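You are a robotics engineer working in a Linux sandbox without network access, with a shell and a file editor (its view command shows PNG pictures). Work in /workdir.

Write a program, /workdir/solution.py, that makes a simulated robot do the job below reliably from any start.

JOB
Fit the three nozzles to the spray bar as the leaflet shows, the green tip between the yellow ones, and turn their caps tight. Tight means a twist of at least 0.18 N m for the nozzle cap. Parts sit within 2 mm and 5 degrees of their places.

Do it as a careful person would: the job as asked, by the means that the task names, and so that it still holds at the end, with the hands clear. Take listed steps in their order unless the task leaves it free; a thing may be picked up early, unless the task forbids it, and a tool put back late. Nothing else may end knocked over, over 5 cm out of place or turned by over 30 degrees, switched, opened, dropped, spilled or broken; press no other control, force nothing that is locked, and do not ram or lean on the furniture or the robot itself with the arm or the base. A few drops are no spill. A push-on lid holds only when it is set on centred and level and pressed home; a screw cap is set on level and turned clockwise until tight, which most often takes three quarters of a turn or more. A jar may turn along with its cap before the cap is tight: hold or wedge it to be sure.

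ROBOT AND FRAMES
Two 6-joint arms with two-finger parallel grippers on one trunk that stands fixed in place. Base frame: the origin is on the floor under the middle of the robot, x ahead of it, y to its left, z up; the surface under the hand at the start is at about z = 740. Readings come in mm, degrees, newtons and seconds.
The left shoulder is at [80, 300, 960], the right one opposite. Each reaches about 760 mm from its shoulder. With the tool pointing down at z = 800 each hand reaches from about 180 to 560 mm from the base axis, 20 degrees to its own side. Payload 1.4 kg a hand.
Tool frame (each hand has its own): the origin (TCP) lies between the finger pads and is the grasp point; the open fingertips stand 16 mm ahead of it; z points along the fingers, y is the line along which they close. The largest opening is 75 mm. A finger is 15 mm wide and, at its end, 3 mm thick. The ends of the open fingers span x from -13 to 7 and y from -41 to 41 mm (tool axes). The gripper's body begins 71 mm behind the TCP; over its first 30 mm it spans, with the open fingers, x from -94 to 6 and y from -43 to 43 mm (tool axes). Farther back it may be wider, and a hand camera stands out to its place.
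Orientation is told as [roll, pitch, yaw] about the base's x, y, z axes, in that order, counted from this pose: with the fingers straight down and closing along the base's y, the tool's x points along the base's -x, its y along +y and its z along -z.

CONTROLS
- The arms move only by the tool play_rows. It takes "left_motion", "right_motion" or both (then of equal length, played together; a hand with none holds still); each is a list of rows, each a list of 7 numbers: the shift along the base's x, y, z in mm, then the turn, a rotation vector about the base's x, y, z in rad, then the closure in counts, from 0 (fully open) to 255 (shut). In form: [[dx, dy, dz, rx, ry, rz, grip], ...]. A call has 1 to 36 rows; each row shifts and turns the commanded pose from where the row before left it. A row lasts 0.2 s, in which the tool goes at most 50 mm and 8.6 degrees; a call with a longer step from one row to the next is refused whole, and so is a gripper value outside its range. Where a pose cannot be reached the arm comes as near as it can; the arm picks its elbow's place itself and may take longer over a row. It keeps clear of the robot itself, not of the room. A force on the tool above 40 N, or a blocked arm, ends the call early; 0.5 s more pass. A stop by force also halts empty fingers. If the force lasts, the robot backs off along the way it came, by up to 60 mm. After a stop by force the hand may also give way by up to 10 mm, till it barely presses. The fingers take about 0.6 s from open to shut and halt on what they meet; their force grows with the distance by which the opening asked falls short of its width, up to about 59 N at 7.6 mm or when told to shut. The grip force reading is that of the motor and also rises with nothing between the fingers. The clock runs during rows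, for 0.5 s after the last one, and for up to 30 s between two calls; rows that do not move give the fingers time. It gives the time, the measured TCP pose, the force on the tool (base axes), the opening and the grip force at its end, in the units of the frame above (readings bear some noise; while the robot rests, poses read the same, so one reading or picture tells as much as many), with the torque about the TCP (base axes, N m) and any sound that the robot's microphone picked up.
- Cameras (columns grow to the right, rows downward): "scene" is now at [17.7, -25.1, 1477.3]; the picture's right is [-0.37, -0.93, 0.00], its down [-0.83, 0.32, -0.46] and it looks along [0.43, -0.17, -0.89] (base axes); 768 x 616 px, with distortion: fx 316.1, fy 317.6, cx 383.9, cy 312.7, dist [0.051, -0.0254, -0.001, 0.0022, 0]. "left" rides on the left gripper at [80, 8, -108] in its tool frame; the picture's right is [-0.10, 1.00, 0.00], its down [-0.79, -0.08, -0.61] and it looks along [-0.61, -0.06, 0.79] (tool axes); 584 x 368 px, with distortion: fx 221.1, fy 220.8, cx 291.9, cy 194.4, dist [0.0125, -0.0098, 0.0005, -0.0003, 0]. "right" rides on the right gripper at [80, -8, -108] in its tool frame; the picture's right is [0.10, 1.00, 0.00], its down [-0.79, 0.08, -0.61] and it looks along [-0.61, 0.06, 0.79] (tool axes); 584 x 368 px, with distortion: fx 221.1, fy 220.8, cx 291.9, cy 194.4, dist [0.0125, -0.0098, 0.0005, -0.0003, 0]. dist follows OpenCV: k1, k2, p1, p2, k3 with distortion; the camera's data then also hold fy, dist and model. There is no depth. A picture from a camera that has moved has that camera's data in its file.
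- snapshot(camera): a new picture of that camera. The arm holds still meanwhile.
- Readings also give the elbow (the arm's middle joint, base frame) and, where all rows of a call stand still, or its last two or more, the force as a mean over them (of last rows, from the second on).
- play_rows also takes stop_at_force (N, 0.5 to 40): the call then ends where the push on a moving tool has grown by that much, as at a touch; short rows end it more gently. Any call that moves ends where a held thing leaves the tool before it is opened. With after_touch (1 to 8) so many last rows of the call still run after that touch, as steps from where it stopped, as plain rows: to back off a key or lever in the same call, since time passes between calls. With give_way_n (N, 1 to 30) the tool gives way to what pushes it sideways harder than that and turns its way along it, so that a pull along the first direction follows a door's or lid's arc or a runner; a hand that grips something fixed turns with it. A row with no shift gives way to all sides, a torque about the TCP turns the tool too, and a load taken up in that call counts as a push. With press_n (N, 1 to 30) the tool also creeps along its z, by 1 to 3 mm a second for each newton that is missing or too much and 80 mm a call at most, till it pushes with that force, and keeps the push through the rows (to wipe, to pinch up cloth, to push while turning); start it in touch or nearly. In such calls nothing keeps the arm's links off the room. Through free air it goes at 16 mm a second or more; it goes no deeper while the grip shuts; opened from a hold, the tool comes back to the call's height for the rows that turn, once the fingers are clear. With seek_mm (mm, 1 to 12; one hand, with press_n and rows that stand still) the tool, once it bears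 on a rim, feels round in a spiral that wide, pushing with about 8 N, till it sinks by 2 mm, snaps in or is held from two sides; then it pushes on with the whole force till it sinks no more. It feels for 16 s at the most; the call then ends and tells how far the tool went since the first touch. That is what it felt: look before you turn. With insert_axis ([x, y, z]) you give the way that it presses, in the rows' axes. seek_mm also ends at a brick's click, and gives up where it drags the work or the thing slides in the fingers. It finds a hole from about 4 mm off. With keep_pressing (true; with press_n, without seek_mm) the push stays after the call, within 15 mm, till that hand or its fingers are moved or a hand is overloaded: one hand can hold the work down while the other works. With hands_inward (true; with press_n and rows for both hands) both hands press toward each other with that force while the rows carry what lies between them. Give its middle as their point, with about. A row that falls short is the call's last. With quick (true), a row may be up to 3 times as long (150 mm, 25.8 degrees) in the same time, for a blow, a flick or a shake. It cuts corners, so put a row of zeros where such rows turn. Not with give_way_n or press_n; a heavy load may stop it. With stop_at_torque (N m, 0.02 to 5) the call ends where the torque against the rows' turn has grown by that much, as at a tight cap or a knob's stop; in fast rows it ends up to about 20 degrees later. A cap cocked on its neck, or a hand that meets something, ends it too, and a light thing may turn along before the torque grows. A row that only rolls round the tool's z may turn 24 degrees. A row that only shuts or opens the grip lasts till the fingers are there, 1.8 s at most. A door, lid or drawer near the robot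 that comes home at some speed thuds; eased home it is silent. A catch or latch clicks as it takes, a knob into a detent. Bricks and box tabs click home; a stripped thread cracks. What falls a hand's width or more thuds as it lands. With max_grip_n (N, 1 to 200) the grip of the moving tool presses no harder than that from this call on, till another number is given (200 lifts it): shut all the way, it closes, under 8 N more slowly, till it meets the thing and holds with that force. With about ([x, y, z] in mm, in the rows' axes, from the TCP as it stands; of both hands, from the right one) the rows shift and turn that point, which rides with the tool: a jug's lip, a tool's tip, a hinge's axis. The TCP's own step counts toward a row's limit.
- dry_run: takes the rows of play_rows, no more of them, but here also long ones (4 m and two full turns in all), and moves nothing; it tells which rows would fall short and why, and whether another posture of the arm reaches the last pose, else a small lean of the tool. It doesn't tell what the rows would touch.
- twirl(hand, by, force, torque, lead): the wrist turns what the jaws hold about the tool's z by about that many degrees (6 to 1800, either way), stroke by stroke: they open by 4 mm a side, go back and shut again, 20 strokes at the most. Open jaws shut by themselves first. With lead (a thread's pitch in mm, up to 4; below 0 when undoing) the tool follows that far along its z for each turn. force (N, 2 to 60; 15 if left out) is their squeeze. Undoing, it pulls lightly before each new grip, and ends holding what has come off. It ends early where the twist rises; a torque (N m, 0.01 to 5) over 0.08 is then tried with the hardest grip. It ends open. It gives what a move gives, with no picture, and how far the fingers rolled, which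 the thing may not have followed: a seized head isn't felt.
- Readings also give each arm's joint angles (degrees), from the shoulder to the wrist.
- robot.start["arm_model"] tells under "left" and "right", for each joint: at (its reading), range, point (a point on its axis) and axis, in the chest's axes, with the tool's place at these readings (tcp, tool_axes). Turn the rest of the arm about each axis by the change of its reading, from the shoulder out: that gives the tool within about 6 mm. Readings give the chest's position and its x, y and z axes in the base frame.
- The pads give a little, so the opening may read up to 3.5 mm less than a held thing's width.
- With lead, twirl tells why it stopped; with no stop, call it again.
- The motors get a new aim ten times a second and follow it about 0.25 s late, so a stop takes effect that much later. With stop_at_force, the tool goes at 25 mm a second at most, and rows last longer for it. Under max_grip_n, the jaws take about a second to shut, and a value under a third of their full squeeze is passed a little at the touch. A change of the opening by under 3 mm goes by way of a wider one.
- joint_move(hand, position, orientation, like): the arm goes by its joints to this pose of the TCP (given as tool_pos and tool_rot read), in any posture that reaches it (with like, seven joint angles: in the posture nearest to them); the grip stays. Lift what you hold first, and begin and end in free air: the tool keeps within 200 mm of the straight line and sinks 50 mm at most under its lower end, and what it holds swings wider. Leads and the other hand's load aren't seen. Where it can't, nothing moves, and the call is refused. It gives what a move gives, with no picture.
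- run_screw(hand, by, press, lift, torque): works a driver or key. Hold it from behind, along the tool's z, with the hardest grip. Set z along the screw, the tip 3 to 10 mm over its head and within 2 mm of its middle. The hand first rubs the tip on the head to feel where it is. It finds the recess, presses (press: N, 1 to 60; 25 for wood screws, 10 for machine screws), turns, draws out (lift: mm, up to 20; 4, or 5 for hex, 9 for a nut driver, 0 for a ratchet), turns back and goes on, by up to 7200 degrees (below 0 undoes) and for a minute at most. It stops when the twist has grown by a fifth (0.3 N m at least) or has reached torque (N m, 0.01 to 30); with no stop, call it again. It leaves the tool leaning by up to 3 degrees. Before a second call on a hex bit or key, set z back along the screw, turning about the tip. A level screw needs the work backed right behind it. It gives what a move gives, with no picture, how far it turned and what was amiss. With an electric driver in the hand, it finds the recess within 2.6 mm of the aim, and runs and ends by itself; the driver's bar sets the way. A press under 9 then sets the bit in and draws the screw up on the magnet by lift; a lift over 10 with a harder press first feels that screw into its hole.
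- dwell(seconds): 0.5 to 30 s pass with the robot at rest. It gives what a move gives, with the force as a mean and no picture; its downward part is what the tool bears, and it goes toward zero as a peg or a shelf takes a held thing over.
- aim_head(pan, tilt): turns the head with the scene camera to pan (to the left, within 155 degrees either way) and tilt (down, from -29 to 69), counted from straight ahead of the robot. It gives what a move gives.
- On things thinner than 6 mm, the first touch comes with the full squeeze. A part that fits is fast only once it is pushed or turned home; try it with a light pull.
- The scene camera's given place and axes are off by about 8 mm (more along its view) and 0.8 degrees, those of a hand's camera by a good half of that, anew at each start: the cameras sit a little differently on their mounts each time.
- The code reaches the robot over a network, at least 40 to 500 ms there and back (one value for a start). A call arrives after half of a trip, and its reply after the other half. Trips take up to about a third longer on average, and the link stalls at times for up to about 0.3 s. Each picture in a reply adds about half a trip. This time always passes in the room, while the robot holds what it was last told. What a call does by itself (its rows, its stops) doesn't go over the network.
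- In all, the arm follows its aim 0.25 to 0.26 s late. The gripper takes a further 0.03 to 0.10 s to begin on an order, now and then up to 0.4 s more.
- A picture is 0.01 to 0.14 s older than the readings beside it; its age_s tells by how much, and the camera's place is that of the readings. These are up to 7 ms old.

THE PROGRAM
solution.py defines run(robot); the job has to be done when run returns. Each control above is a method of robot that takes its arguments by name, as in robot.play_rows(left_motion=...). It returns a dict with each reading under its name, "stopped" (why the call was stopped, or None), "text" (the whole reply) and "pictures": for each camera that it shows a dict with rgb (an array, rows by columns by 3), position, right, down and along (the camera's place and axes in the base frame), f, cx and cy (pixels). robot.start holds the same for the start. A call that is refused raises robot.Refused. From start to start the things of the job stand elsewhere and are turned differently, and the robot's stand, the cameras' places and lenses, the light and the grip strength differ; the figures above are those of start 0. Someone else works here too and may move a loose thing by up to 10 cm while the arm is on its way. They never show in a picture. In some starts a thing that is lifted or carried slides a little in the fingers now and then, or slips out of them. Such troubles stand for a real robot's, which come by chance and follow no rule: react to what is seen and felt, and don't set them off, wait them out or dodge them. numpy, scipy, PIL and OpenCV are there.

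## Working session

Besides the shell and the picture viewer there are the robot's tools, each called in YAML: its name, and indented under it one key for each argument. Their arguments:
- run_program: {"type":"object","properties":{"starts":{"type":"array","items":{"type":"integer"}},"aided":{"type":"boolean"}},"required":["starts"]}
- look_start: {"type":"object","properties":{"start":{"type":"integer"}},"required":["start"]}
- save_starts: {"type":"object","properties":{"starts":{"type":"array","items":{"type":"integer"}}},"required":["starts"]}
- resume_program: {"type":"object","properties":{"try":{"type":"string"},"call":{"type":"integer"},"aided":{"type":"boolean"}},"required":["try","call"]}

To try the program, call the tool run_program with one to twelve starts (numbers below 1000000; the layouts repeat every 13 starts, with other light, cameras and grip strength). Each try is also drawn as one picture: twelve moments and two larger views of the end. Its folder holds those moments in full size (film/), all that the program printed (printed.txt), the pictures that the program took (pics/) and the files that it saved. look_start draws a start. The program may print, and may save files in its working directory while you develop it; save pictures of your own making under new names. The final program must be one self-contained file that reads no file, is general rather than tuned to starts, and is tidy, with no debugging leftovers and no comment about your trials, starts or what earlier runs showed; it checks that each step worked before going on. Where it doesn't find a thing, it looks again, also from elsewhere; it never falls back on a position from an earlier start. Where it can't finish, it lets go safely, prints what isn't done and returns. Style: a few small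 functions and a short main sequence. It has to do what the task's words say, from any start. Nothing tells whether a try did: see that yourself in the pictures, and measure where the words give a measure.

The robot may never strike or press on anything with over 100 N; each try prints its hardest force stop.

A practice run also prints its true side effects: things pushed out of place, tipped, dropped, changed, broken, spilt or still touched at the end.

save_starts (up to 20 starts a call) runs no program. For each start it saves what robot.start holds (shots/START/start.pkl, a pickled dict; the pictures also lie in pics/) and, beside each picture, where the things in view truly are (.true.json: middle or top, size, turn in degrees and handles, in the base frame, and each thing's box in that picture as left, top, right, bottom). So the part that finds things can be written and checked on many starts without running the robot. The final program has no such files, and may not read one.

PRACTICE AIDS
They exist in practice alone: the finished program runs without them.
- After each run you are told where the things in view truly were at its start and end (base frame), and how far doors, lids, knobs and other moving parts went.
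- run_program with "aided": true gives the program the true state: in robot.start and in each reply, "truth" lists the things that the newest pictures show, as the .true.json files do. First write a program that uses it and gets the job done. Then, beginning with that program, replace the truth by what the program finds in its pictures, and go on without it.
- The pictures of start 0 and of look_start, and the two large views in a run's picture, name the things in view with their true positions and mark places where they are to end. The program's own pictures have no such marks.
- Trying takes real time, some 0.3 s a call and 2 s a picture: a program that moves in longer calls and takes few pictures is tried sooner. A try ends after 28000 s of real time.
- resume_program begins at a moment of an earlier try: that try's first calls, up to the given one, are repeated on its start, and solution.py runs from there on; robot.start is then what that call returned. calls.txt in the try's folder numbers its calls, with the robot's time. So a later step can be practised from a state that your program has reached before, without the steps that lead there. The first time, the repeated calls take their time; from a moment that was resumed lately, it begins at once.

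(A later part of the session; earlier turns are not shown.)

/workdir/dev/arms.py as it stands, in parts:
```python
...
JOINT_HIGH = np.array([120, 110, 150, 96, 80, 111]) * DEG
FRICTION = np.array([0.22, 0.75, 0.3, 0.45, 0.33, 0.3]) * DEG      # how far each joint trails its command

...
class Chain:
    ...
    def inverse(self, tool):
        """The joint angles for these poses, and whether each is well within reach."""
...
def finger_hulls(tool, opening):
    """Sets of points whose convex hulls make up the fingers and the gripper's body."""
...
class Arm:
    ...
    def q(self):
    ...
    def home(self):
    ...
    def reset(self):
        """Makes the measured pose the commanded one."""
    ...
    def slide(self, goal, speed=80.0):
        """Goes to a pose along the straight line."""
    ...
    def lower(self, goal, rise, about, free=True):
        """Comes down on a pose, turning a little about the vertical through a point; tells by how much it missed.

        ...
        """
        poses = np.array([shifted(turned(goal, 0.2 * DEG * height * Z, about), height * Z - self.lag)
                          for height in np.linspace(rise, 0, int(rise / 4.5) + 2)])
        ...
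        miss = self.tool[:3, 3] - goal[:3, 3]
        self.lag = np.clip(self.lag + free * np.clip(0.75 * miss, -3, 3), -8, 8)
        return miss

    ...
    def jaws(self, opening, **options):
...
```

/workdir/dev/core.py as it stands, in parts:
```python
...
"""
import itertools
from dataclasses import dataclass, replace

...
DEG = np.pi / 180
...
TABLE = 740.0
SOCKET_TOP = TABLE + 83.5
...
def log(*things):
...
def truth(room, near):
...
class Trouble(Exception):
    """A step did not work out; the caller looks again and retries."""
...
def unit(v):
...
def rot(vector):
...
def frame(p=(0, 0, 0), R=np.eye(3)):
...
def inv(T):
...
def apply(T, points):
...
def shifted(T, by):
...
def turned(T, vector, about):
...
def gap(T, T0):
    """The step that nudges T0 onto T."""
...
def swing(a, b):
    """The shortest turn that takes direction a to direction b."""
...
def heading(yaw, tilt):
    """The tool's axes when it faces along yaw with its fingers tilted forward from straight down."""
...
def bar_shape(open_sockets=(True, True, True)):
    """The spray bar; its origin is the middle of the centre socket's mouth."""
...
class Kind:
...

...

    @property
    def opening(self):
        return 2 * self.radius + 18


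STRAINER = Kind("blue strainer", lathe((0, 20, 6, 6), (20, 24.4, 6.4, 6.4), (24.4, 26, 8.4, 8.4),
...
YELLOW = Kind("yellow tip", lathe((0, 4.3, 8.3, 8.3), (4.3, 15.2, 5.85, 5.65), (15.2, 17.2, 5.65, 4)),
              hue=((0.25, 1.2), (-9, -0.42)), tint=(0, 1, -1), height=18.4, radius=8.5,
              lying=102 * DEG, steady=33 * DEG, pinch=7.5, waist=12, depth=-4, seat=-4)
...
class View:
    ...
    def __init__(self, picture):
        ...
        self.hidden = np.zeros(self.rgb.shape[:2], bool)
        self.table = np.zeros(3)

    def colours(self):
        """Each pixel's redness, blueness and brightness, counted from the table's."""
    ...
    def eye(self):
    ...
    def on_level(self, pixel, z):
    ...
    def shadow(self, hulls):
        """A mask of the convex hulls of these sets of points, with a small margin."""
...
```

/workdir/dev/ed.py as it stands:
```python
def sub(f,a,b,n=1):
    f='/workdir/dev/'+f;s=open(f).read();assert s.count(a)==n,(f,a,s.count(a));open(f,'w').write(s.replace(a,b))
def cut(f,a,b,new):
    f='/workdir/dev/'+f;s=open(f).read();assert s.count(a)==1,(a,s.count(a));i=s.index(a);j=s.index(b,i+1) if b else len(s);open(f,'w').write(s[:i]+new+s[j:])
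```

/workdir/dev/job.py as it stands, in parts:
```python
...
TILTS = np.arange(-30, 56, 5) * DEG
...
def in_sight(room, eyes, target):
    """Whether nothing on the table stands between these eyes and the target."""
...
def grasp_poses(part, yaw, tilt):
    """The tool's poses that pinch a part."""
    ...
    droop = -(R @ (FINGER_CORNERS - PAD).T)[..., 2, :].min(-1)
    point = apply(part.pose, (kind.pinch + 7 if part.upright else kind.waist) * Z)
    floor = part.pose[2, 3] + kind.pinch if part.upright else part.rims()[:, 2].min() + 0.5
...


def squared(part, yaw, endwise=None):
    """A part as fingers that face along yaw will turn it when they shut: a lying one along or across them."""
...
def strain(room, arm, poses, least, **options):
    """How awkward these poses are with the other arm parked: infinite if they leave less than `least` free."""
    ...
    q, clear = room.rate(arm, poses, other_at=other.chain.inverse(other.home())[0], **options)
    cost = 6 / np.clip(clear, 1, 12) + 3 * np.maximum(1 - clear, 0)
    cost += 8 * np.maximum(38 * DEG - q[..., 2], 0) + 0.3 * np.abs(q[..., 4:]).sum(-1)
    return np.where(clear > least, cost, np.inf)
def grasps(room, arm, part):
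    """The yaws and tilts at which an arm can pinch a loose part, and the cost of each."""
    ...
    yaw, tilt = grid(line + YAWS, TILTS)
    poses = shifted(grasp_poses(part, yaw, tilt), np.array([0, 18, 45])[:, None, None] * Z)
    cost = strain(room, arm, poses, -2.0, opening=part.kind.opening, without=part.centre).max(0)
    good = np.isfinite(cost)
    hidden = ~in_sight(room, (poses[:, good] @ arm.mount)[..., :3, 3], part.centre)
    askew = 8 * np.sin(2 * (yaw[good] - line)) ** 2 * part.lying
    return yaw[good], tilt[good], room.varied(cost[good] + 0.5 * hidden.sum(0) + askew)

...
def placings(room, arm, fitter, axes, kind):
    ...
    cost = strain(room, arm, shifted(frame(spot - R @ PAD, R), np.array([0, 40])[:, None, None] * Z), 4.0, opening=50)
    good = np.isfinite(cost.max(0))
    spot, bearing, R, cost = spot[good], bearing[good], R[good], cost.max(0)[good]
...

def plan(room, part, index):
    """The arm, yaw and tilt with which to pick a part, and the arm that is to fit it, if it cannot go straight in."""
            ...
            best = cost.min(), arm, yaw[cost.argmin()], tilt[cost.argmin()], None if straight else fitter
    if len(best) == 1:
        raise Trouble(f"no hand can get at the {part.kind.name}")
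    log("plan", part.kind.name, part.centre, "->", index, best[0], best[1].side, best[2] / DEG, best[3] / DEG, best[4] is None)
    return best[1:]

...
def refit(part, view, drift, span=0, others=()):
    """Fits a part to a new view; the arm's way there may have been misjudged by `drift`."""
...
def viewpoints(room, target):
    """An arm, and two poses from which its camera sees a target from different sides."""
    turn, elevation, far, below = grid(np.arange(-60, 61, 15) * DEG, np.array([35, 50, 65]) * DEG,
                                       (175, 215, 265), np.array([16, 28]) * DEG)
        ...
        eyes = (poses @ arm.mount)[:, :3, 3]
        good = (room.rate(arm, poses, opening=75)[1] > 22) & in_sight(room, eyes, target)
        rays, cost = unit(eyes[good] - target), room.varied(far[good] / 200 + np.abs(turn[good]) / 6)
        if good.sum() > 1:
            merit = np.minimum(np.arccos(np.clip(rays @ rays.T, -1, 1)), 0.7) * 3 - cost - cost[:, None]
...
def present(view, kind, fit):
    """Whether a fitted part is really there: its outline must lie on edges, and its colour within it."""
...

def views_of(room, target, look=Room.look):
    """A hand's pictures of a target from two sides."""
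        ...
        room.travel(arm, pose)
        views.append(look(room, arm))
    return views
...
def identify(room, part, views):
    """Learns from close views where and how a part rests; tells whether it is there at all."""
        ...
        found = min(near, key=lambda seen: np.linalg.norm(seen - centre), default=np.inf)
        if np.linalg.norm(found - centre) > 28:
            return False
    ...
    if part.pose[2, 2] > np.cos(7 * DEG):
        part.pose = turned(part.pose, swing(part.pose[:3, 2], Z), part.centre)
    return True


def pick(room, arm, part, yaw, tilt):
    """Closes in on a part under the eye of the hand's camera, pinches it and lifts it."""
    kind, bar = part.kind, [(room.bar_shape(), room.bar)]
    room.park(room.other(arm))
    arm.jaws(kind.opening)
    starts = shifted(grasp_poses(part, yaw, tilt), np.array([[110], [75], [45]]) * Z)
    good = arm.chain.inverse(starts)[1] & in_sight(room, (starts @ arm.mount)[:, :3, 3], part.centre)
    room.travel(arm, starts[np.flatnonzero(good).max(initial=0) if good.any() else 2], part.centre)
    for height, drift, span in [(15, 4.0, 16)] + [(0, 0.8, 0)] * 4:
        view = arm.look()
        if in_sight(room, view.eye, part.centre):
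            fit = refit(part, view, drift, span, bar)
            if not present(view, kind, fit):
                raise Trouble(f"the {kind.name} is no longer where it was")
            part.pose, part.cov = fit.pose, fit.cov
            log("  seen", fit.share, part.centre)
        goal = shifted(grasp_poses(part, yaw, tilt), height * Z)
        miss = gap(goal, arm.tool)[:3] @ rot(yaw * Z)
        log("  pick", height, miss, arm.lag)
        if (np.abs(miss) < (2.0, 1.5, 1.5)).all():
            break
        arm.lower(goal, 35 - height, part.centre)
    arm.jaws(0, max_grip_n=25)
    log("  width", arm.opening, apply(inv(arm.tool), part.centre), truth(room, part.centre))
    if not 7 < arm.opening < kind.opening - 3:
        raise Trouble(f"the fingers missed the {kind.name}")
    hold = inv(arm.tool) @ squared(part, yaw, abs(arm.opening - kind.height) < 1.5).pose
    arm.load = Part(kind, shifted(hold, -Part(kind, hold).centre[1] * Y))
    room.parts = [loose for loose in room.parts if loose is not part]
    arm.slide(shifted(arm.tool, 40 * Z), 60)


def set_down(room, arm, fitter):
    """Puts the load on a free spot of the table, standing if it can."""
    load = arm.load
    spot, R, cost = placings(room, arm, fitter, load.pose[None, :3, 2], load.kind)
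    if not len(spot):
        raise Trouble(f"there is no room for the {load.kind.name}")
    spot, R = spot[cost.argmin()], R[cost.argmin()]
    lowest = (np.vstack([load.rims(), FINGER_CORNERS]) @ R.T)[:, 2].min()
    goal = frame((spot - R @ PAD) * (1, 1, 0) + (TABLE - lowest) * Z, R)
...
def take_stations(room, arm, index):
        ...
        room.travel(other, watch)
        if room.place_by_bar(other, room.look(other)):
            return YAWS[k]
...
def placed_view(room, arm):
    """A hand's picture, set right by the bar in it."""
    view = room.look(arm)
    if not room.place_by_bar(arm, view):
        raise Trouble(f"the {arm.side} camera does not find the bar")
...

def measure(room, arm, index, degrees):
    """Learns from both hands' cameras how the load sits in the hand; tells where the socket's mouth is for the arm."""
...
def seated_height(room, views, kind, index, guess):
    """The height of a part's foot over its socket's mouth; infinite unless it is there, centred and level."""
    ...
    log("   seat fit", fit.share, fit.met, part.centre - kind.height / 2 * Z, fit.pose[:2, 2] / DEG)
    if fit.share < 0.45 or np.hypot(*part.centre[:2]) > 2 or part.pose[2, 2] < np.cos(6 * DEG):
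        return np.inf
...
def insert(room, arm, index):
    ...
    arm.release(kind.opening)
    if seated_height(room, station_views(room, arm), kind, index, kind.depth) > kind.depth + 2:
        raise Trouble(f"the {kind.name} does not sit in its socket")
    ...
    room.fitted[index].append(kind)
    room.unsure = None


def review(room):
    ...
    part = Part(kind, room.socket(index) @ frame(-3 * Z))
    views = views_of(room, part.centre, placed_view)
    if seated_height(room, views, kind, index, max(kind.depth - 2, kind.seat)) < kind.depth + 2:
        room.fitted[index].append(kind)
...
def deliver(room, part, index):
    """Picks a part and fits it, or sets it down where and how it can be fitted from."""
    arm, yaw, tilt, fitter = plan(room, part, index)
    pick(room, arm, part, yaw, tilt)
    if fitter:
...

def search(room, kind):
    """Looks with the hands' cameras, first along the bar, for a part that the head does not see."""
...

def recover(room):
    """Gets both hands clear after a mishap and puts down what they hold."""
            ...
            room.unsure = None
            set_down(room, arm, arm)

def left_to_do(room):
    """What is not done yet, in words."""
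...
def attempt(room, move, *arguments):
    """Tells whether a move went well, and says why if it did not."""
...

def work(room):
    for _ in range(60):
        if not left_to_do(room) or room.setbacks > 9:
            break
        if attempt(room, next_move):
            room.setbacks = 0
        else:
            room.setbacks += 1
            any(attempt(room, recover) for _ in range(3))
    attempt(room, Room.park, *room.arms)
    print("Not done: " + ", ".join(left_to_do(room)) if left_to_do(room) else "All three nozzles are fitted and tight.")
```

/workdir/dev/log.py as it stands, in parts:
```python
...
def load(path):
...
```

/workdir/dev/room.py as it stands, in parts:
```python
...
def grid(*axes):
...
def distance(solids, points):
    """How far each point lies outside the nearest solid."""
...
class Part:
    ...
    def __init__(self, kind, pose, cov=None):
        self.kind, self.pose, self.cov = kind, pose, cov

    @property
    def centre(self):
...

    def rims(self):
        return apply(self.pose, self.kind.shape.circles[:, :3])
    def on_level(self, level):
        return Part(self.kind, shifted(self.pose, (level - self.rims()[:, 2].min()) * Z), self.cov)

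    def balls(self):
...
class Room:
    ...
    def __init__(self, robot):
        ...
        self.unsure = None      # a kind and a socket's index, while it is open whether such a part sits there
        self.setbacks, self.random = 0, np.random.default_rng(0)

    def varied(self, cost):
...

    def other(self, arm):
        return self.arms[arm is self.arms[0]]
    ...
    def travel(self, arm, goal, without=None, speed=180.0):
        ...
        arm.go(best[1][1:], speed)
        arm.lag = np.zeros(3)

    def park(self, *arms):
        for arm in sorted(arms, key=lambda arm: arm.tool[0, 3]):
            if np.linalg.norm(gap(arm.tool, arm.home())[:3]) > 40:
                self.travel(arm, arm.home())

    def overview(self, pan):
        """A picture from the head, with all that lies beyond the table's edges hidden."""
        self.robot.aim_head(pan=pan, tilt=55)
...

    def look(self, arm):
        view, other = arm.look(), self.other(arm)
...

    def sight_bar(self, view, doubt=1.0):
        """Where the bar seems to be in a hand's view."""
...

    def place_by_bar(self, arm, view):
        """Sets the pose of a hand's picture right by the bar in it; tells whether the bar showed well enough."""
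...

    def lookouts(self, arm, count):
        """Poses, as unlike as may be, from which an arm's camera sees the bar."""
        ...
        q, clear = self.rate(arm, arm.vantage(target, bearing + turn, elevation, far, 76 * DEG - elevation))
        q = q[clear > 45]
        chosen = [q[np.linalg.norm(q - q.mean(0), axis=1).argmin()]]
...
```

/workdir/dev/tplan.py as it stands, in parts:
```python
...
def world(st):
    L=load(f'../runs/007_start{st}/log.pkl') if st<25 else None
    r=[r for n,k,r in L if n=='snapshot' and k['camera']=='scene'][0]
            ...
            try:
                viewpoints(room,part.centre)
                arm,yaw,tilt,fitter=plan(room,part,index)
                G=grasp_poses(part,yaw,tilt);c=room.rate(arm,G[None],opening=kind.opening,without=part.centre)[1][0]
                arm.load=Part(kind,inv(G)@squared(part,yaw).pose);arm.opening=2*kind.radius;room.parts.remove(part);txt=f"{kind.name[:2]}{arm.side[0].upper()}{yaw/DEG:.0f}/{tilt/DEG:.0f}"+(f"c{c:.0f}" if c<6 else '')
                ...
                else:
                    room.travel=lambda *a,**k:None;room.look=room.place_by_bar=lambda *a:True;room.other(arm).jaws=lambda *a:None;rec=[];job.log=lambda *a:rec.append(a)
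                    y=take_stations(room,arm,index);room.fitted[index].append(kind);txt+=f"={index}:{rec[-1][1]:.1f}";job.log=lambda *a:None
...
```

```bash
cd /workdir/dev; for f in core arms room job; do cp $f.py ${f}_v2.txt; done; cat > e.py <<'E'
from ed import *
# --- core
sub('core.py','''        self.table = np.zeros(3)

    def colours''','''        self.table, self.placed = np.zeros(3), False

    def colours''')
# --- arms
sub('arms.py','''FRICTION = np''','''SWIRL = 0.2 * DEG                            # how far the hand turns for each mm that it comes down
FRICTION = np''')
sub('arms.py','0.2 * DEG * height * Z, about)','SWIRL * height * Z, about)')
sub('arms.py','''        self.lag = np.clip(self.lag + free''','''        if miss[2] > 13:
            raise Trouble(f"something is in the way of the {self.side} hand")
        self.lag = np.clip(self.lag + free''')
# --- room
sub('room.py','''        self.kind, self.pose, self.cov = kind, pose, cov
''','''        self.kind, self.pose, self.cov = kind, pose, cov
        self.shy = np.zeros(3)      # how far from its middle it is pinched, to keep the fingers off the bar
''')
sub('room.py','''    def rims(self):''','''    @property
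    def opening(self):
        return self.kind.opening - 6 * (self.upright and self.shy.any())

    def rims(self):''')
sub('room.py','''        return Part(self.kind, shifted(self.pose, (level - self.rims()[:, 2].min()) * Z), self.cov)
''','''        part = copy.copy(self)
        part.pose = shifted(self.pose, (level - self.rims()[:, 2].min()) * Z)
        return part
''')
sub('core.py','import itertools\n','import copy\nimport itertools\n')
sub('room.py','''        self.setbacks, self.random = 0, np.random.default_rng(0)
''','''        self.setbacks, self.tried, self.random = 0, [], np.random.default_rng(0)
''')
sub('room.py','''    def other(self, arm):''','''    def tries(self, part):
        """How often a part has been gone for at the place where it is now."""
        return sum(kind is part.kind and np.linalg.norm(place - part.centre) < 15 for kind, place in self.tried)

    def by_bar(self, point):
        return (np.abs(apply(inv(self.bar), point)[:2]) < (62, 240)).all()

    def other(self, arm):''')
sub('room.py','''        arm.lag = np.zeros(3)

    def park''','''        arm.lag, arm.to_bar = np.zeros(3), np.eye(4)

    def park''')
sub('room.py','''                self.travel(arm, arm.home())

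    def overview''','''                self.travel(arm, arm.home())
                arm.reset()

    def overview''')
cut('room.py','    def look(self, arm):','    def sight_bar','''    def look(self, arm, by_bar=False):
        """A hand's picture; its pose is set right by the bar in it, or else as in the last one from here."""
        view, other = arm.look(), self.other(arm)
        view.hidden |= view.shadow(finger_hulls(other.tool, other.opening))
        if by_bar:
            fit = self.sight_bar(view)
            log("   bar", fit.share, fit.met, gap(fit.pose, self.bar)[:3])
            view.placed = fit.share > 0.45 and fit.met > 25
            arm.to_bar = self.bar @ inv(fit.pose) if view.placed else arm.to_bar
        view.pose = arm.to_bar @ view.pose
        return view

''')
cut('room.py','    def place_by_bar','    def lookouts','')
sub('room.py','q = q[clear > 45]','q = q[(clear > 45) & (q[:, 2] > 25 * DEG)]')
# --- job
sub('job.py','point = apply(part.pose, (kind.pinch + 7 if part.upright else kind.waist) * Z)','point = apply(part.pose, (kind.pinch + 7 if part.upright else kind.waist) * Z) + part.shy')
sub('job.py','''    poses = shifted(grasp_poses(part, yaw, tilt), np.array([0, 18, 45])[:, None, None] * Z)
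    cost = strain(room, arm, poses, -2.0, opening=part.kind.opening, without=part.centre).max(0)
    good = np.isfinite(cost)
    hidden = ~in_sight(room, (poses[:, good] @ arm.mount)[..., :3, 3], part.centre)
''','''    heights = (0, 6, 12, 18, 26, 35, 45) if room.by_bar(part.centre) else (0, 18, 45)
    poses = np.array([shifted(grasp_poses(part, yaw + SWIRL * (up % 45), tilt), up * Z) for up in heights])
    cost = strain(room, arm, poses, 1.0, opening=part.opening, without=part.centre).max(0)
    good = np.isfinite(cost)
    hidden = ~in_sight(room, (poses[:, good] @ arm.mount)[..., :3, 3], part.centre)
''')
sub('job.py','0.5 * hidden.sum(0) + askew','1.5 * hidden.mean(0) + askew')
sub('job.py','''    cost = 6 / np.clip(clear, 1, 12) + 3 * np.maximum(1 - clear, 0)
    cost += 8 * np.maximum(38''','''    cost = 6 / np.clip(clear, 1, 12) + 8 * np.maximum(38''')
cut('job.py','    good = np.isfinite(cost.max(0))','def plan(','''    cost = cost.max(0)
    good = np.isfinite(cost)
    ahead = np.ma.masked_array(tilt, ~good | (turn != 0)).reshape(len(spots), -1)
    least, most = ahead.min(1).filled(np.pi)[k[good]], ahead.max(1).filled(-np.pi)[k[good]]
    spot, bearing, R, cost = spot[good], bearing[good], R[good], cost[good]
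    axis = np.einsum("mij,nj->nmi", R, axes)
    lean, line = np.arccos(np.clip(axis[..., 2], -1, 1)), np.arctan2(axis[..., 1], axis[..., 0]) - bearing
    reach = np.linalg.norm((spot - fitter.chain.base)[:, :2], axis=1)
    standing = 3 * (lean / kind.steady) ** 2 + np.minimum(np.abs(reach - 420) / 60, 4)
    raised = np.where(np.cos(line) > 0, TILTS.max() - least, most - TILTS.min())      # by the next grasp
    lying = 9 + 5 * np.abs(lean - kind.lying) + 3 * np.abs(np.sin(line)) + 8 * np.maximum(85 * DEG - raised, 0)
    return spot, R, cost + (spot[:, 0] < 300) + np.where(lean < kind.steady, standing, lying)


''')
sub('job.py','''    if len(best) == 1:
        raise Trouble(f"no hand can get at the {part.kind.name}")
    log("plan", part.kind.name, part.centre, "->", index, best[0], best[1].side, best[2] / DEG, best[3] / DEG, best[4] is None)
''','''    log("plan", part.kind.name, part.centre, "->", index, best[0], *([best[1].side, best[2] / DEG, best[3] / DEG, best[4] is None] if best[1:] else []))
''')
sub('job.py','''    turn, elevation, far, below = grid(np.arange(-60, 61, 15) * DEG, np.array([35, 50, 65]) * DEG,''','''    turn, elevation, far, below = grid(np.arange(-60, 61, 15) * DEG, np.array([21, 35, 50, 65]) * DEG,''')
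sub('job.py','''        good = (room.rate(arm, poses, opening=75)[1] > 22) & in_sight(room, eyes, target)
        rays, cost = unit(eyes[good] - target), room.varied(far[good] / 200 + np.abs(turn[good]) / 6)
''','''        q, clear = room.rate(arm, poses, opening=75)
        good = (clear > 22) & in_sight(room, eyes, target)
        cost = far / 200 + np.abs(turn) / 6 + (elevation < 30 * DEG) + 3 * np.maximum(35 * DEG - q[:, 2], 0)
        rays, cost = unit(eyes[good] - target), room.varied(cost[good])
''')
sub('job.py','def views_of(room, target, look=Room.look):','def views_of(room, target):')
sub('job.py','views.append(look(room, arm))','views.append(room.look(arm, room.by_bar(target)))')
sub('job.py','np.linalg.norm(found - centre) > 28:','np.linalg.norm(found - centre) > 36:')
sub('job.py','''        part.pose = turned(part.pose, swing(part.pose[:3, 2], Z), part.centre)
    return True''','''        part.pose = turned(part.pose, swing(part.pose[:3, 2], Z), part.centre)
    if room.by_bar(part.centre) and room.level(part.centre) == TABLE:
        part.shy = 3 * np.sign(apply(inv(room.bar), part.centre)[0]) * room.bar[:3, 0]
    return True''')
cut('job.py','def pick(room','def set_down','''def pick(room, arm, part, yaw, tilt):
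    """Closes in on a part under the eye of the hand's camera, pinches it and lifts it."""
    kind, bar = part.kind, [(room.bar_shape(), room.bar)]
    room.park(room.other(arm))
    arm.jaws(part.opening)
    starts = shifted(grasp_poses(part, yaw, tilt), np.array([[110], [75], [45]]) * Z)
    good = arm.chain.inverse(starts)[1] & in_sight(room, (starts @ arm.mount)[:, :3, 3], part.centre)
    room.travel(arm, starts[np.flatnonzero(good).max(initial=0) if good.any() else 2], part.centre)
    for height, drift, span in [(15, 4.0, 16)] + [(0, 0.8, 0)] * 5:
        view = room.look(arm, room.by_bar(part.centre))
        if in_sight(room, view.eye, part.centre):
            fit = refit(part, view, 0.8 if view.placed else drift, span, bar)
            if not present(view, kind, fit):
                raise Trouble(f"the {kind.name} is no longer where it was")
            part.pose, part.cov = fit.pose, fit.cov
            log("  seen", fit.share, part.centre)
        goal = inv(arm.to_bar) @ shifted(grasp_poses(part, yaw, tilt), height * Z)
        miss = gap(goal, arm.tool)[:3] @ rot(yaw * Z)
        log("  pick", height, miss, arm.lag, room.clearance(arm, arm.chain.inverse(arm.to_bar @ arm.tool)[0], without=part.centre))
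        if (np.abs(miss) < (2.0, 1.5, 1.5)).all():
            break
        arm.lower(goal, 35 - height, part.centre)
    if np.abs(gap(goal, arm.tool)[:3]).max() > 5:
        raise Trouble(f"the fingers do not get to the {kind.name}")
    arm.jaws(0, max_grip_n=25)
    log("  width", arm.opening, apply(inv(arm.to_bar @ arm.tool), part.centre), truth(room, part.centre))
    if not 7 < arm.opening < max(2 * kind.radius, kind.height * part.lying) + 3:
        raise Trouble(f"the fingers missed the {kind.name}")
    hold = inv(arm.to_bar @ arm.tool) @ squared(part, yaw, abs(arm.opening - kind.height) < 1.5).pose
    arm.load = Part(kind, shifted(hold, -Part(kind, hold).centre[1] * Y))
    room.parts = [loose for loose in room.parts if loose is not part]
    arm.slide(shifted(arm.tool, 40 * Z + 2 * part.shy), 60)


def shoves(room, arm, part):
    """The merit and the poses of an arm's best stroke that moves a part into the open with one finger.

    The open hand lies on its side, so that its lower finger reaches in under the bar; that finger
    pushes with its end, or sideways with its straight edge.
    """
    yaw, tilt, side, sideways = grid(np.arange(-75, 76, 7.5) * DEG, np.arange(50, 66, 5) * DEG, (1, -1), (0, 1))
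    R, ahead = heading(yaw, tilt) @ rot(np.outer(side, np.pi / 2 * Z)), rot(np.outer(yaw, Z)) @ X
    way = np.where(sideways[:, None], R[:, :, 0], ahead)
    touch = np.einsum("nij,nj->ni", R, np.c_[1 + 6 * sideways, -39 * side, 13 - 8 * sideways])
    touch[:, 2] = R[:, 2] @ (13 * Z) - 40.5 * side * R[:, 2, 1]
    aim = part.centre * (1, 1, 0) + (room.level(part.centre) + 2) * Z - touch
    moves = np.arange(-12, 69, 4.0)[:, None, None] * way
    stroke = aim + moves - max(part.kind.radius, part.lying * part.kind.height / 2) * way
    poses = frame(np.vstack([stroke[0] - np.arange(48, 0, -6)[:, None, None] * ahead, stroke]), R)
    free = np.isfinite(strain(room, arm, poses, 3.0, opening=75, without=part.centre))
    solids, balls = room.solids(part.centre), part.on_level(room.level(part.centre)).balls()
    free[12:] &= (distance(solids, balls[:, :3] + moves[4:, :, None]) - balls[:, 3]).min(-1) > -2
    ends = (part.centre + moves) * (1, 1, 0) + (SOCKET_TOP - 49) * Z
    space = distance(solids, ends) - 22 * (apply(inv(room.bar), ends)[..., 0] > 0)
    merit = room.varied(np.minimum(space, 32) / 4 - np.linalg.norm(moves, axis=-1) / 80)[5:]
    merit[~np.logical_and.accumulate(free)[13:]] = -np.inf
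    last, k = np.unravel_index(merit.argmax(), merit.shape)
    log("  shoves", arm.side, merit.max(), yaw[k] / DEG, tilt[k] / DEG, side[k], sideways[k], apply(inv(room.bar), ends[5 + last, k]))
    return merit.max(), arm, poses[[0, 8, 13 + last], k]


def shove(room, part):
    """Moves a part that cannot be pinched where it is."""
    merit, arm, poses = max((shoves(room, arm, part) for arm in room.arms), key=lambda option: option[0])
    if not np.isfinite(merit):
        raise Trouble(f"no hand can get at the {part.kind.name}")
    room.park(room.other(arm))
    arm.jaws(75)
    room.travel(arm, shifted(poses[0], 12 * Z))
    room.look(arm, room.by_bar(part.centre))
    try:
        for pose in poses:
            arm.slide(inv(arm.to_bar) @ pose, 30)
            log("  shove", gap(arm.to_bar @ arm.tool, pose)[:3], arm.reply[arm.side + "_contact_force"])
    finally:
        for pose in (poses[1], poses[0], shifted(poses[0], 12 * Z)):
            arm.slide(inv(arm.to_bar) @ pose, 60)


''')
sub('job.py','if room.place_by_bar(other, room.look(other)):','if room.look(other, by_bar=True).placed:')
cut('job.py','    view = room.look(arm)\n    if not room.place_by_bar','def measure','''    view = room.look(arm, by_bar=True)
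    if not view.placed:
        raise Trouble(f"the {arm.side} camera does not find the bar")
    return view


def station_views(room, arm):
    """The pictures of the hand that works at a socket and of the one that has stayed beside it."""
    return [placed_view(room, arm), room.look(room.other(arm))]


''')
sub('job.py','np.hypot(*part.centre[:2]) > 2 or','np.hypot(*part.centre[:2]) > 2.6 or')
sub('job.py','kind, index, kind.depth) > kind.depth + 2:','kind, index, kind.depth) > kind.depth + 3.2:')
sub('job.py','''    views = views_of(room, part.centre, placed_view)
    if seated_height(room, views, kind, index, max(kind.depth - 2, kind.seat)) < kind.depth + 2:''','''    views = views_of(room, part.centre)
    if seated_height(room, views, kind, index, max(kind.depth - 2, kind.seat)) < kind.depth + 3.2:''')
sub('job.py','''    arm, yaw, tilt, fitter = plan(room, part, index)
    pick(room''','''    choice = plan(room, part, index)
    if not choice:
        return shove(room, part)
    arm, yaw, tilt, fitter = choice
    pick(room''')
cut('job.py','def search(room, kind):','def recover','''def search(room, kinds):
    """Looks with the hands' cameras, first along the bar, for a part that the head does not see."""
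    spots = [apply(room.bar, (x, y, -70)) for x, y in zip(*grid((32, -10), (55, -55, 138, -138)))]
    spots += [np.array([x, y, TABLE + 40]) for x, y in zip(*grid((620, 400), (0, -250, 250, -500, 500)))]
    for spot in spots:
        try:
            seen = [part for view in views_of(room, spot) for part in room.spot_parts(view)]
        except Trouble:
            continue
        found = [part for part in seen if part.kind in kinds and room.tries(part) < 4]
        if found:
            room.parts.append(min(found, key=lambda part: np.linalg.norm(part.centre - spot)))
            return


def choose(room, wanted):
    """The part that has been tried least, and the socket for it; parts and sockets pair off from left to right."""
    options = []
    for kind in set(wanted.values()):
        sockets = [index for index in wanted if wanted[index] is kind]
        parts = sorted((part for part in room.parts if part.kind is kind), key=lambda part: -part.centre[1])
        options += zip(parts, sockets + sockets[-1:] * len(parts))
    if not options:
        raise Trouble("no " + " or ".join({kind.name for kind in wanted.values()}) + " is to be found")
    return min(options, key=lambda option: (room.tries(option[0]) // 2, option[1]))


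def advance(room, step):
    """Takes one part of a step to its socket, or one move nearer to it."""
    room.survey()
    wanted = {index: kind for index, kind in enumerate(step) if kind not in room.fitted[index]}
    if all(room.tries(part) % 5 == 4 for part in room.parts if part.kind in wanted.values()):
        search(room, wanted.values())
    part, index = choose(room, wanted)
    stubborn = room.tries(part) % 3 == 2 and room.by_bar(part.centre)
    room.tried.append((part.kind, part.centre))
    if stubborn:
        shove(room, part)
    elif identify(room, part, views_of(room, part.centre)):
        deliver(room, part, index)
    else:
        sockets = [index for index in wanted if wanted[index] is part.kind]
        room.unsure = part.kind, min(sockets, key=lambda index: np.linalg.norm(room.socket(index)[:3, 3] - part.centre))
        raise Trouble(f"the {part.kind.name} is no longer where it was")


''')
sub('job.py','''            room.unsure = None
            set_down(room, arm, arm)''','''            set_down(room, arm, arm)''')
cut('job.py','def work(room):','    attempt(room, Room.park','''def work(room):
    fewest = np.inf
    while left_to_do(room) and room.setbacks < 20:
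        if not attempt(room, next_move):
            any(attempt(room, recover) for _ in range(3))
        room.setbacks = 0 if len(left_to_do(room)) < fewest else room.setbacks + 1
        fewest = min(fewest, len(left_to_do(room)))
''')
E
python3 e.py && sed -i 's/room.look=room.place_by_bar=lambda \*a:True;/room.look=lambda *a,**k:type("V",(),dict(placed=True));/; s/^                viewpoints(room,part.centre)$/                viewpoints(room,part.centre);part.shy=3*np.sign(part.centre[0]-540)*X*room.by_bar(part.centre)/; s/c=room.rate(arm,G\[None\],opening=kind.opening,without=part.centre)\[1\]\[0\]/c=room.rate(arm,shifted(G,np.arange(0,40,4)[:,None]*Z),opening=part.opening,without=part.centre)[1].min()/; s/if st<25 else None/if st<25 else load(f"..\/runs\/019_start{st}\/log.pkl")/' tplan.py; export OMP_NUM_THREADS=1; (python3 tplan.py 13 14 15 16 17 18 > /tmp/a.txt 2>&1 & python3 tplan.py 19 20 21 22 23 24 38 > /tmp/b.txt 2>&1; wait); cat /tmp/a.txt /tmp/b.txt | sed 's/|.*)\]//' | cut -c1-330
```

```text
0 -200 blR45/40=0:1.7 blR0/45=1:1.7 blR7/40=2:1.9 yeL-15/40=0:2.0 grL-7/55=1:3.4 yeR30/40=2:1.9 caR-22/40=0:1.7 caR-15/40=1:1.7 caR-30/40=2:1.9  8
1 -100 blL0/40=0:1.7 blR52/40=1:1.7 blR45/40=2:1.7 yeL-344/50c3>(470,400,22) yeL15/40=0:1.7 grL0/45=1:1.7 yeR45/40=2:1.7 caR0/40=0:1.7 caR-7/40=1:1.7 caR-30/40=2:1.7  14
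2 -50 blL34/40>(335,300,85) blL6/-30c5>(425,-100,5) blL-22/40=0:1.7 blL-22/40=1:1.7 blR30/40=2:1.7 yeL0/40=0:1.7 grL0/40=1:1.7 yeL-7/55=2:1.5 caR7/40=0:1.7 caR0/40=1:1.7 caR-15/40=2:1.7  21
3 -150 blL-38/50c5=0:1.7 blR30/40=1:1.7 blR22/40=2:1.7 yeL-7/40=0:1.7 grR52/40=1:1.7 yeR15/50=2:1.7 caR-7/40=0:1.7 caR-22/40=1:1.7 caR-30/40=2:1.7  8
4 -100 blL0/40=0:1.7 blL-15/45c5=1:1.7 blR30/30c4=2:1.7 yeL-38/40=0:1.7 grL0/45=1:1.7 yeR52/40=2:1.7 caR-15/40=0:1.7 caR-22/40=1:1.7 caR-30/40=2:1.7  9
5 0 blL7/40=0:1.7 blL-30/40=1:1.7 blL-22/45=2:1.7 yeL-7/40=0:1.7 grL22/40=1:1.7 yeR60/40=2:1.5 caL-52/45=0:1.7 caR7/40=1:1.7 caR-15/40=2:1.7  12
6 -100 blL-7/40=0:1.7 blR30/40=1:1.7 blR15/40=2:1.7 yeL-7/40=0:1.7 grL0/45=1:1.7 yeR52/40=2:1.7 caL-60/40=0:1.7 caR22/30=1:1.7 caR-15/40=2:1.7  8
7 -50 blR60/40=0:1.7 blL-45/40=1:1.7 blR22/40=2:1.7 yeL-15/40=0:1.7 grL7/40=1:1.7 yeL0/55=2:1.5 caR0/40=0:1.7 caR-15/40=1:1.7 caR-22/40=2:1.7  11
8 -150 blR38/35=0:1.7 blR22/45c4=1:1.7 blR22/40=2:1.7 yeL-15/40=0:1.7 grL0/50=1:1.8 yeR45/40=2:1.7 caR38/45=0:1.7 caR0/40=1:1.7 caR-30/40=2:1.7  10
9 0 blL-15/40=0:1.7 blL-15/40=1:1.7 blR38/40=2:1.7 yeL22/35=0:1.7 grL22/40=1:1.7 yeL0/45=2:1.7 caR-7/45=0:1.7 caR7/40=1:1.7 caR-15/40=2:1.7  10
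10 0 blL-7/40=0:1.7 blL-22/40=1:1.7 blR38/40=2:1.7 yeL7/40=0:1.7 grL-36/45c5>(335,450,102) grL29/-30c5>(425,-100,22) grR30/40=1:1.7 yeR52/40=2:1.7 caL-52/40=0:1.7 caR0/40=1:1.7 caR-7/40=2:1.7  17
11 100 blL-15/25=0:1.7 blL-30/40=1:1.7 blR30/40=2:1.7 yeL15/40=0:1.7 grL-6/20c3>(335,150,102) grL-29/-30c5>(425,100,22) grL-30/40=1:1.7 yeL7/40=2:1.7 caL-60/40=0:1.7 caR-7/45=1:1.7 caR7/40=2:1.7  22
12 -100 blL-15/40=0:1.7 blR30/40=1:1.7 blR22/40=2:1.7 yeL-22/35=0:1.7 grL0/45=1:1.7 yeR38/40=2:1.7 caR-15/40=0:1.7 caR-7/40=1:1.7 caR-15/40=2:1.7  10
```

```bash
cd /workdir/dev; cat > e.py <<'E'
from ed import *
sub('arms.py','if miss[2] > 13:','if free and miss[2] > 12:')
sub('job.py','''    views = views_of(room, part.centre)
    if seated_height''','''    views = views_of(room, part.centre)
    if not all(view.placed for view in views):
        raise Trouble("the bar does not show clearly")
    if seated_height''')
E
python3 e.py; cat > tmap2.py <<'E'
from tplan import *
st=int(sys.argv[1]);room=world(st);room.parts=[];room.holder=None;by=room.bar[1,3]
kind=YELLOW
def mk(x,y):
    p=Part(kind,frame((540+x,by+y,TABLE)));p.shy=3*np.sign(x)*X*room.by_bar(p.centre);return p
def ok(p):return any(len(grasps(room,a,p)[0]) for a in room.arms)
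rec=[];job.log=lambda *a:rec.append(a)
ys=[int(y) for y in sys.argv[2].split(',')]
print('bar',by,ys)
for x in range(-35,56,10):
    row=[]
    for y in ys:
        p=mk(x,y)
        if (distance(room.solids(),p.balls()[:,:3])-p.balls()[:,3]).min()<0:row.append('#');continue
        if ok(p):row.append('.');continue
        rec.clear();m=[shoves(room,a,p)[0] for a in room.arms];r=rec[int(np.argmax(m))]
        if not np.isfinite(max(m)):row.append('X');continue
        e=r[-1];row.append(f"{r[1][0]}{'s' if r[6] else 'a'}{r[3]:.0f}>{e[0]:.0f},{e[1]:.0f}{'' if ok(mk(*e[:2])) else '!'}")
    print(f'{x:3d}',' '.join(f'{s:16s}' for s in row),flush=True)
E
export OMP_NUM_THREADS=1; time (python3 tmap2.py 17 0,20,40,55,80,110,138 > /tmp/a.txt 2>&1 & python3 tmap2.py 17 -- > /dev/null 2>&1; python3 tmap2.py 22 0,-25,-55,-90,-120,-145,-195 > /tmp/b.txt 2>&1; wait); cat /tmp/a.txt /tmp/b.txt
```

```text
bar -100.0 [0, 20, 40, 55, 80, 110, 138]
-35 .                .                .                .                .                .                .               
-25 .                ra45>-19,26!     .                .                ls15>-27,88      .                ra60>-21,145!   
-15 ls-30>-11,7!     ls-7>-16,12!     rs38>-10,34!     la-60>-11,48!    ls7>-16,88!      ls-30>-11,117!   ra45>-9,144!    
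 -5 la-68>-2,-7!     rs0>-5,12!       ra7>27,44!       la-15>26,47!     ls0>-5,88!       la-15>7,107!     ra22>6,143!     
  5 X                X                ra7>25,43!       la-15>24,50!     la-7>25,77!      X                X               
 15 X                X                ra7>27,42!       la-15>23,53!     la-7>27,78!      X                X               
 25 X                X                X                X                X                X                X               
 35 rs75>27,2!       rs75>27,22!      rs75>27,42!      .                rs75>27,82!      rs75>27,112!     X               
 45 .                .                .                .                ls-68>38,77!     rs68>38,113!     .               
 55 .                .                .                .                .                rs60>48,114!     .               
bar 0.0 [0, -25, -55, -90, -120, -145, -195]
-35 .                .                .                .                .                .                .               
-25 .                la-60>-21,-32!   .                ra45>-19,-84!    la-68>-20,-131!  .                .               
-15 ls-30>-11,7!     ls7>-16,-17!     la-52>-10,-61!   ls-7>-16,-98!    ls-45>-9,-114!   la-38>-9,-150!   rs75>-42,-188   
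 -5 la-15>7,-3!      ls0>-5,-17!      la-15>26,-63!    rs0>-5,-98!      rs22>-2,-127!    la-30>2,-149!    rs68>-23,-187   
  5 X                la0>21,-25!      la-15>24,-60!    X                X                X                ra0>25,-195!    
 15 X                X                la-15>23,-57!    X                X                X                ra0>27,-195!    
 25 X                X                X                X                X                X                ra60>29,-188    
 35 ls-75>27,-2!     ls-75>27,-27!    .                X                X                X                .               
 45 ls-68>38,-3!     ls-68>38,-28!    .                .                .                .                .               
 55 ls-60>48,-4!     .                .                .                .                .                .               
real	2m13.993s
user	4m20.434s
sys	0m4.464s
```

```bash
cd /workdir/dev; cat > moved.py <<'E'
import sys,re,numpy as np
from log import load
for d in sys.argv[1:]:
    L=load(d+'/log.pkl');S=[r for n,k,r in L if n=='snapshot' and k['camera']=='scene']
    if not S or not S[0].get('truth'):continue
    P=lambda r:[(t['name'],np.array(t['centre']),t['tilt']) for t in r['truth'] if ('strainer' in t['name'] or 'nozzle' in t['name']) and 'holder' not in t['name']]
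    known=P(S[0]);rel=[np.array([float(v) for v in re.findall(r'-?\d+\.?\d*',l.split('[')[1])[:3]]) for l in open(d+'/dev.txt') if l.startswith('  stands <')]
    out=[];prev=known
    for r in S[1:]:
        now=P(r)
        for n,c,t in now:
            if c[2]<790 and not any(n==m and np.linalg.norm(c-e)<8 for m,e,_ in known) and not any(np.linalg.norm(c-e)<15 for e in rel):
                gone=[e for m,e,_ in prev if m==n and e[2]<790 and not any(np.linalg.norm(e-f)<8 for _,f,_ in now)]
                out.append(f"{r['n']}:{n[:6]} {[e.astype(int).tolist() for e in gone]}>{c.astype(int).tolist()} t{t}");known.append((n,c,t))
        prev=now
    W=[(n,np.array([float(v) for v in re.findall(r'-?\d+\.?\d*',l.split('<')[1].split('[')[1])[:3]])) for n,l in enumerate(open(d+'/dev.txt')) if l.startswith('  width') and '<' in l]
    out+=[f"pick {c.astype(int).tolist()}" for n,c in W if not any(np.linalg.norm(c-e)<8 for _,e,_ in known) and not any(np.linalg.norm(c-e)<15 for e in rel)]
    print(d[-11:],'; '.join(out).replace(', ',','))
E
python3 moved.py ../runs/019_* ../runs/018_* ../runs/017_* ../runs/016_* ../runs/015_* 2>&1 | cut -c1-300
```

```text
019_start17 
019_start38 
019_start39 
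019_start40 211:yellow [[461,157,747]]>[488,68,748] t102
019_start41 409:yellow [[604,250,757]]>[485,173,749] t0
019_start44 
019_start45 
019_start46 395:nozzle [[558,-468,748]]>[510,-383,748] t0
019_start47 
019_start48 
019_start49 pick [540,110,829]
019_start50 661:green  [[447,239,748]]>[480,242,749] t0
018_start28 408:nozzle [[470,-251,748]]>[443,-166,748] t0
018_start29 
018_start30 
018_start31 381:nozzle [[452,-195,748]]>[502,-216,748] t0; 405:nozzle [[502,-216,748]]>[352,-25,748] t180; 1197:yellow []>[605,-70,748] t102
018_start37 384:nozzle [[481,-109,748]]>[398,-100,748] t0
018_start38 132:yellow [[468,37,749]]>[397,40,749] t0
017_start14 
017_start17 110:blue s [[627,8,753]]>[590,-79,747] t84
016_start22 
```

```bash
cd /workdir/dev; cat > band.py <<'E'
# offline: which places along the bar can a finger push a part out of, with any orientation of the hand?
from tplan import *
room=world(22);room.parts=[];room.holder=None;room.leaflet=None;B=room.bar[:3,3]
S=4
gx,gy=np.arange(-64,81,S),np.arange(-24,165,S)
# distance field
v=1.5;ax=[np.arange(-260,200,v),np.arange(-240,400,v),np.arange(0,130,v)]
P=np.stack(np.meshgrid(*ax,indexing='ij'),-1)+(B[0],B[1],TABLE)
sol=room.solids()[:-1]
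F=np.stack([distance(sol,p) for p in P]).astype(np.float32);del P
def field(p):
    i=np.round((p-(-260,-240,0))/v).astype(int);ok=((i>=0)&(i<F.shape)).all(-1);i=np.clip(i,0,np.array(F.shape)-1)
    return np.where(ok,F[i[...,0],i[...,1],i[...,2]],99)
G=np.stack(np.meshgrid(gx,gy,[0],indexing='ij'),-1)[:,:,0].astype(float)
D=[(1,0),(1,1),(0,1),(-1,1),(-1,0),(-1,-1),(0,-1),(1,-1)]
r,h=float(sys.argv[1]),float(sys.argv[2]);margin=float(sys.argv[3])
partfree=field(G+(0,0,h-min(r,h/2)))>min(r,h/2)-1
edges={}
def sh(m,dx,dy):
    o=np.zeros_like(m);n,k=m.shape
    o[max(-dx,0):n-max(dx,0),max(-dy,0):k-max(dy,0)]=m[max(dx,0):n-max(-dx,0),max(dy,0):k-max(-dy,0)];return o
reach=np.zeros((8,)+partfree.shape,int);who={}
for opening in (0,75):
  f=FINGER+(0,opening/2,0,0);balls=np.vstack([f,f*(1,-1,1,1),HAND])
  for yaw in np.arange(-90,91,15):
    for tilt in (20,30,40,50,55,60,65):
      for roll in (-105,-90,-75,-60,-45,-30,0,30,45,60,75,90,105):
        R=heading(yaw*DEG,tilt*DEG)@rot(roll*DEG*Z);p=balls[:,:3]@R.T;rad=balls[:,3]
        ends=[0,1,2,len(f),len(f)+1,len(f)+2];k=ends[np.argmin(p[ends,2])];mid=1+len(f)*(k>2)
        off=-p[mid]*(1,1,0)+(0,0,3.0-p[k,2]);p=p+off
        if (p[:,2]-rad).min()<0:continue
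        if not any(a.chain.inverse(frame(off+(B[0],B[1]+55,TABLE),R))[1] for a in room.arms):continue
        clear=lambda d:(field(G[:,:,None]+p+d)-rad).min(-1)>margin
        free=clear(0)
        ahead=np.array([np.cos(yaw*DEG),np.sin(yaw*DEG),0])
        ways=[Z,-ahead];entry=[np.all([free]+[clear(w*s) for s in (5,10,16,24,33,44,56)],0) for w in ways]
        for n,(dx,dy) in enumerate(D):
            d=unit(np.array([dx,dy,0.]));L=S*np.hypot(dx,dy)
            # the first touch must be with the finger's end
            def hit(q,lift):
                c=p+lift;z=np.maximum(c[:,2]-h,0);e=np.sqrt(np.maximum(rad**2-z**2,0))
                return ((np.hypot(*(c-q)[:,:2].T)<e+r)&(z<rad)).any()
            touch=max(s for s in np.arange(0,80,1.) if s==0 or hit(s*d,0))
            if touch>r+13:continue
            back=int(np.ceil((touch+3)/L));t=int(round(touch/L))
            ok=np.zeros_like(free)
            for w,e in zip(ways,entry):
                if not any(hit(back*L*d,w*s) for s in (5,10,16,24,33,44,56)):ok|=sh(e,-back*dx,-back*dy)
            ok&=partfree
            for s in range(-back,20):
                ok=ok&sh(free,s*dx,s*dy)
                if s+t>0:
                    ok&=sh(partfree,(s+t)*dx,(s+t)*dy)
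                    better=ok&(reach[n]<s+t);reach[n][better]=s+t
                    for ij in np.argwhere(better):who[(n,*ij)]=(opening,yaw,tilt,roll)
                if not ok.any():break
X_,Y_=G[...,0],G[...,1];dy=np.abs((Y_+55)%110-55)
good=(X_<=-34)|((X_<=-24)&(dy>36))|(X_>=56)|((X_>=44)&(dy>28))|((X_>=36)&(dy>48))
level=np.where(good,0,9)
for it in range(1,4):
    for n,(dx,dy) in enumerate(D):
        for s in range(1,25):level=np.where((reach[n]>=s)&sh(level==it-1,s*dx,s*dy)&(level>it),it,level)
print(sys.argv[1:])
for i,x in enumerate(gx):
    if -36<=x<=56:print(f'{x:4d}',''.join('#' if not partfree[i,j] else '.123     X'[level[i,j]] for j,y in enumerate(gy) if 0<=y<=156))
pickle.dump((reach,who,level,gx,gy,good),open(f'/tmp/band{sys.argv[1]}_{sys.argv[3]}.pkl','wb'))
E
export OMP_NUM_THREADS=1; (nice python3 band.py 8.3 17.5 2.0 > /tmp/band1.txt 2>&1; nice python3 band.py 17 14.8 2.0 > /tmp/band2.txt 2>&1) > /dev/null 2>&1 &
sleep 100; cat /tmp/band1.txt; cd /workdir/dev; python3 -c "import job"
```

```text
(no output)
```

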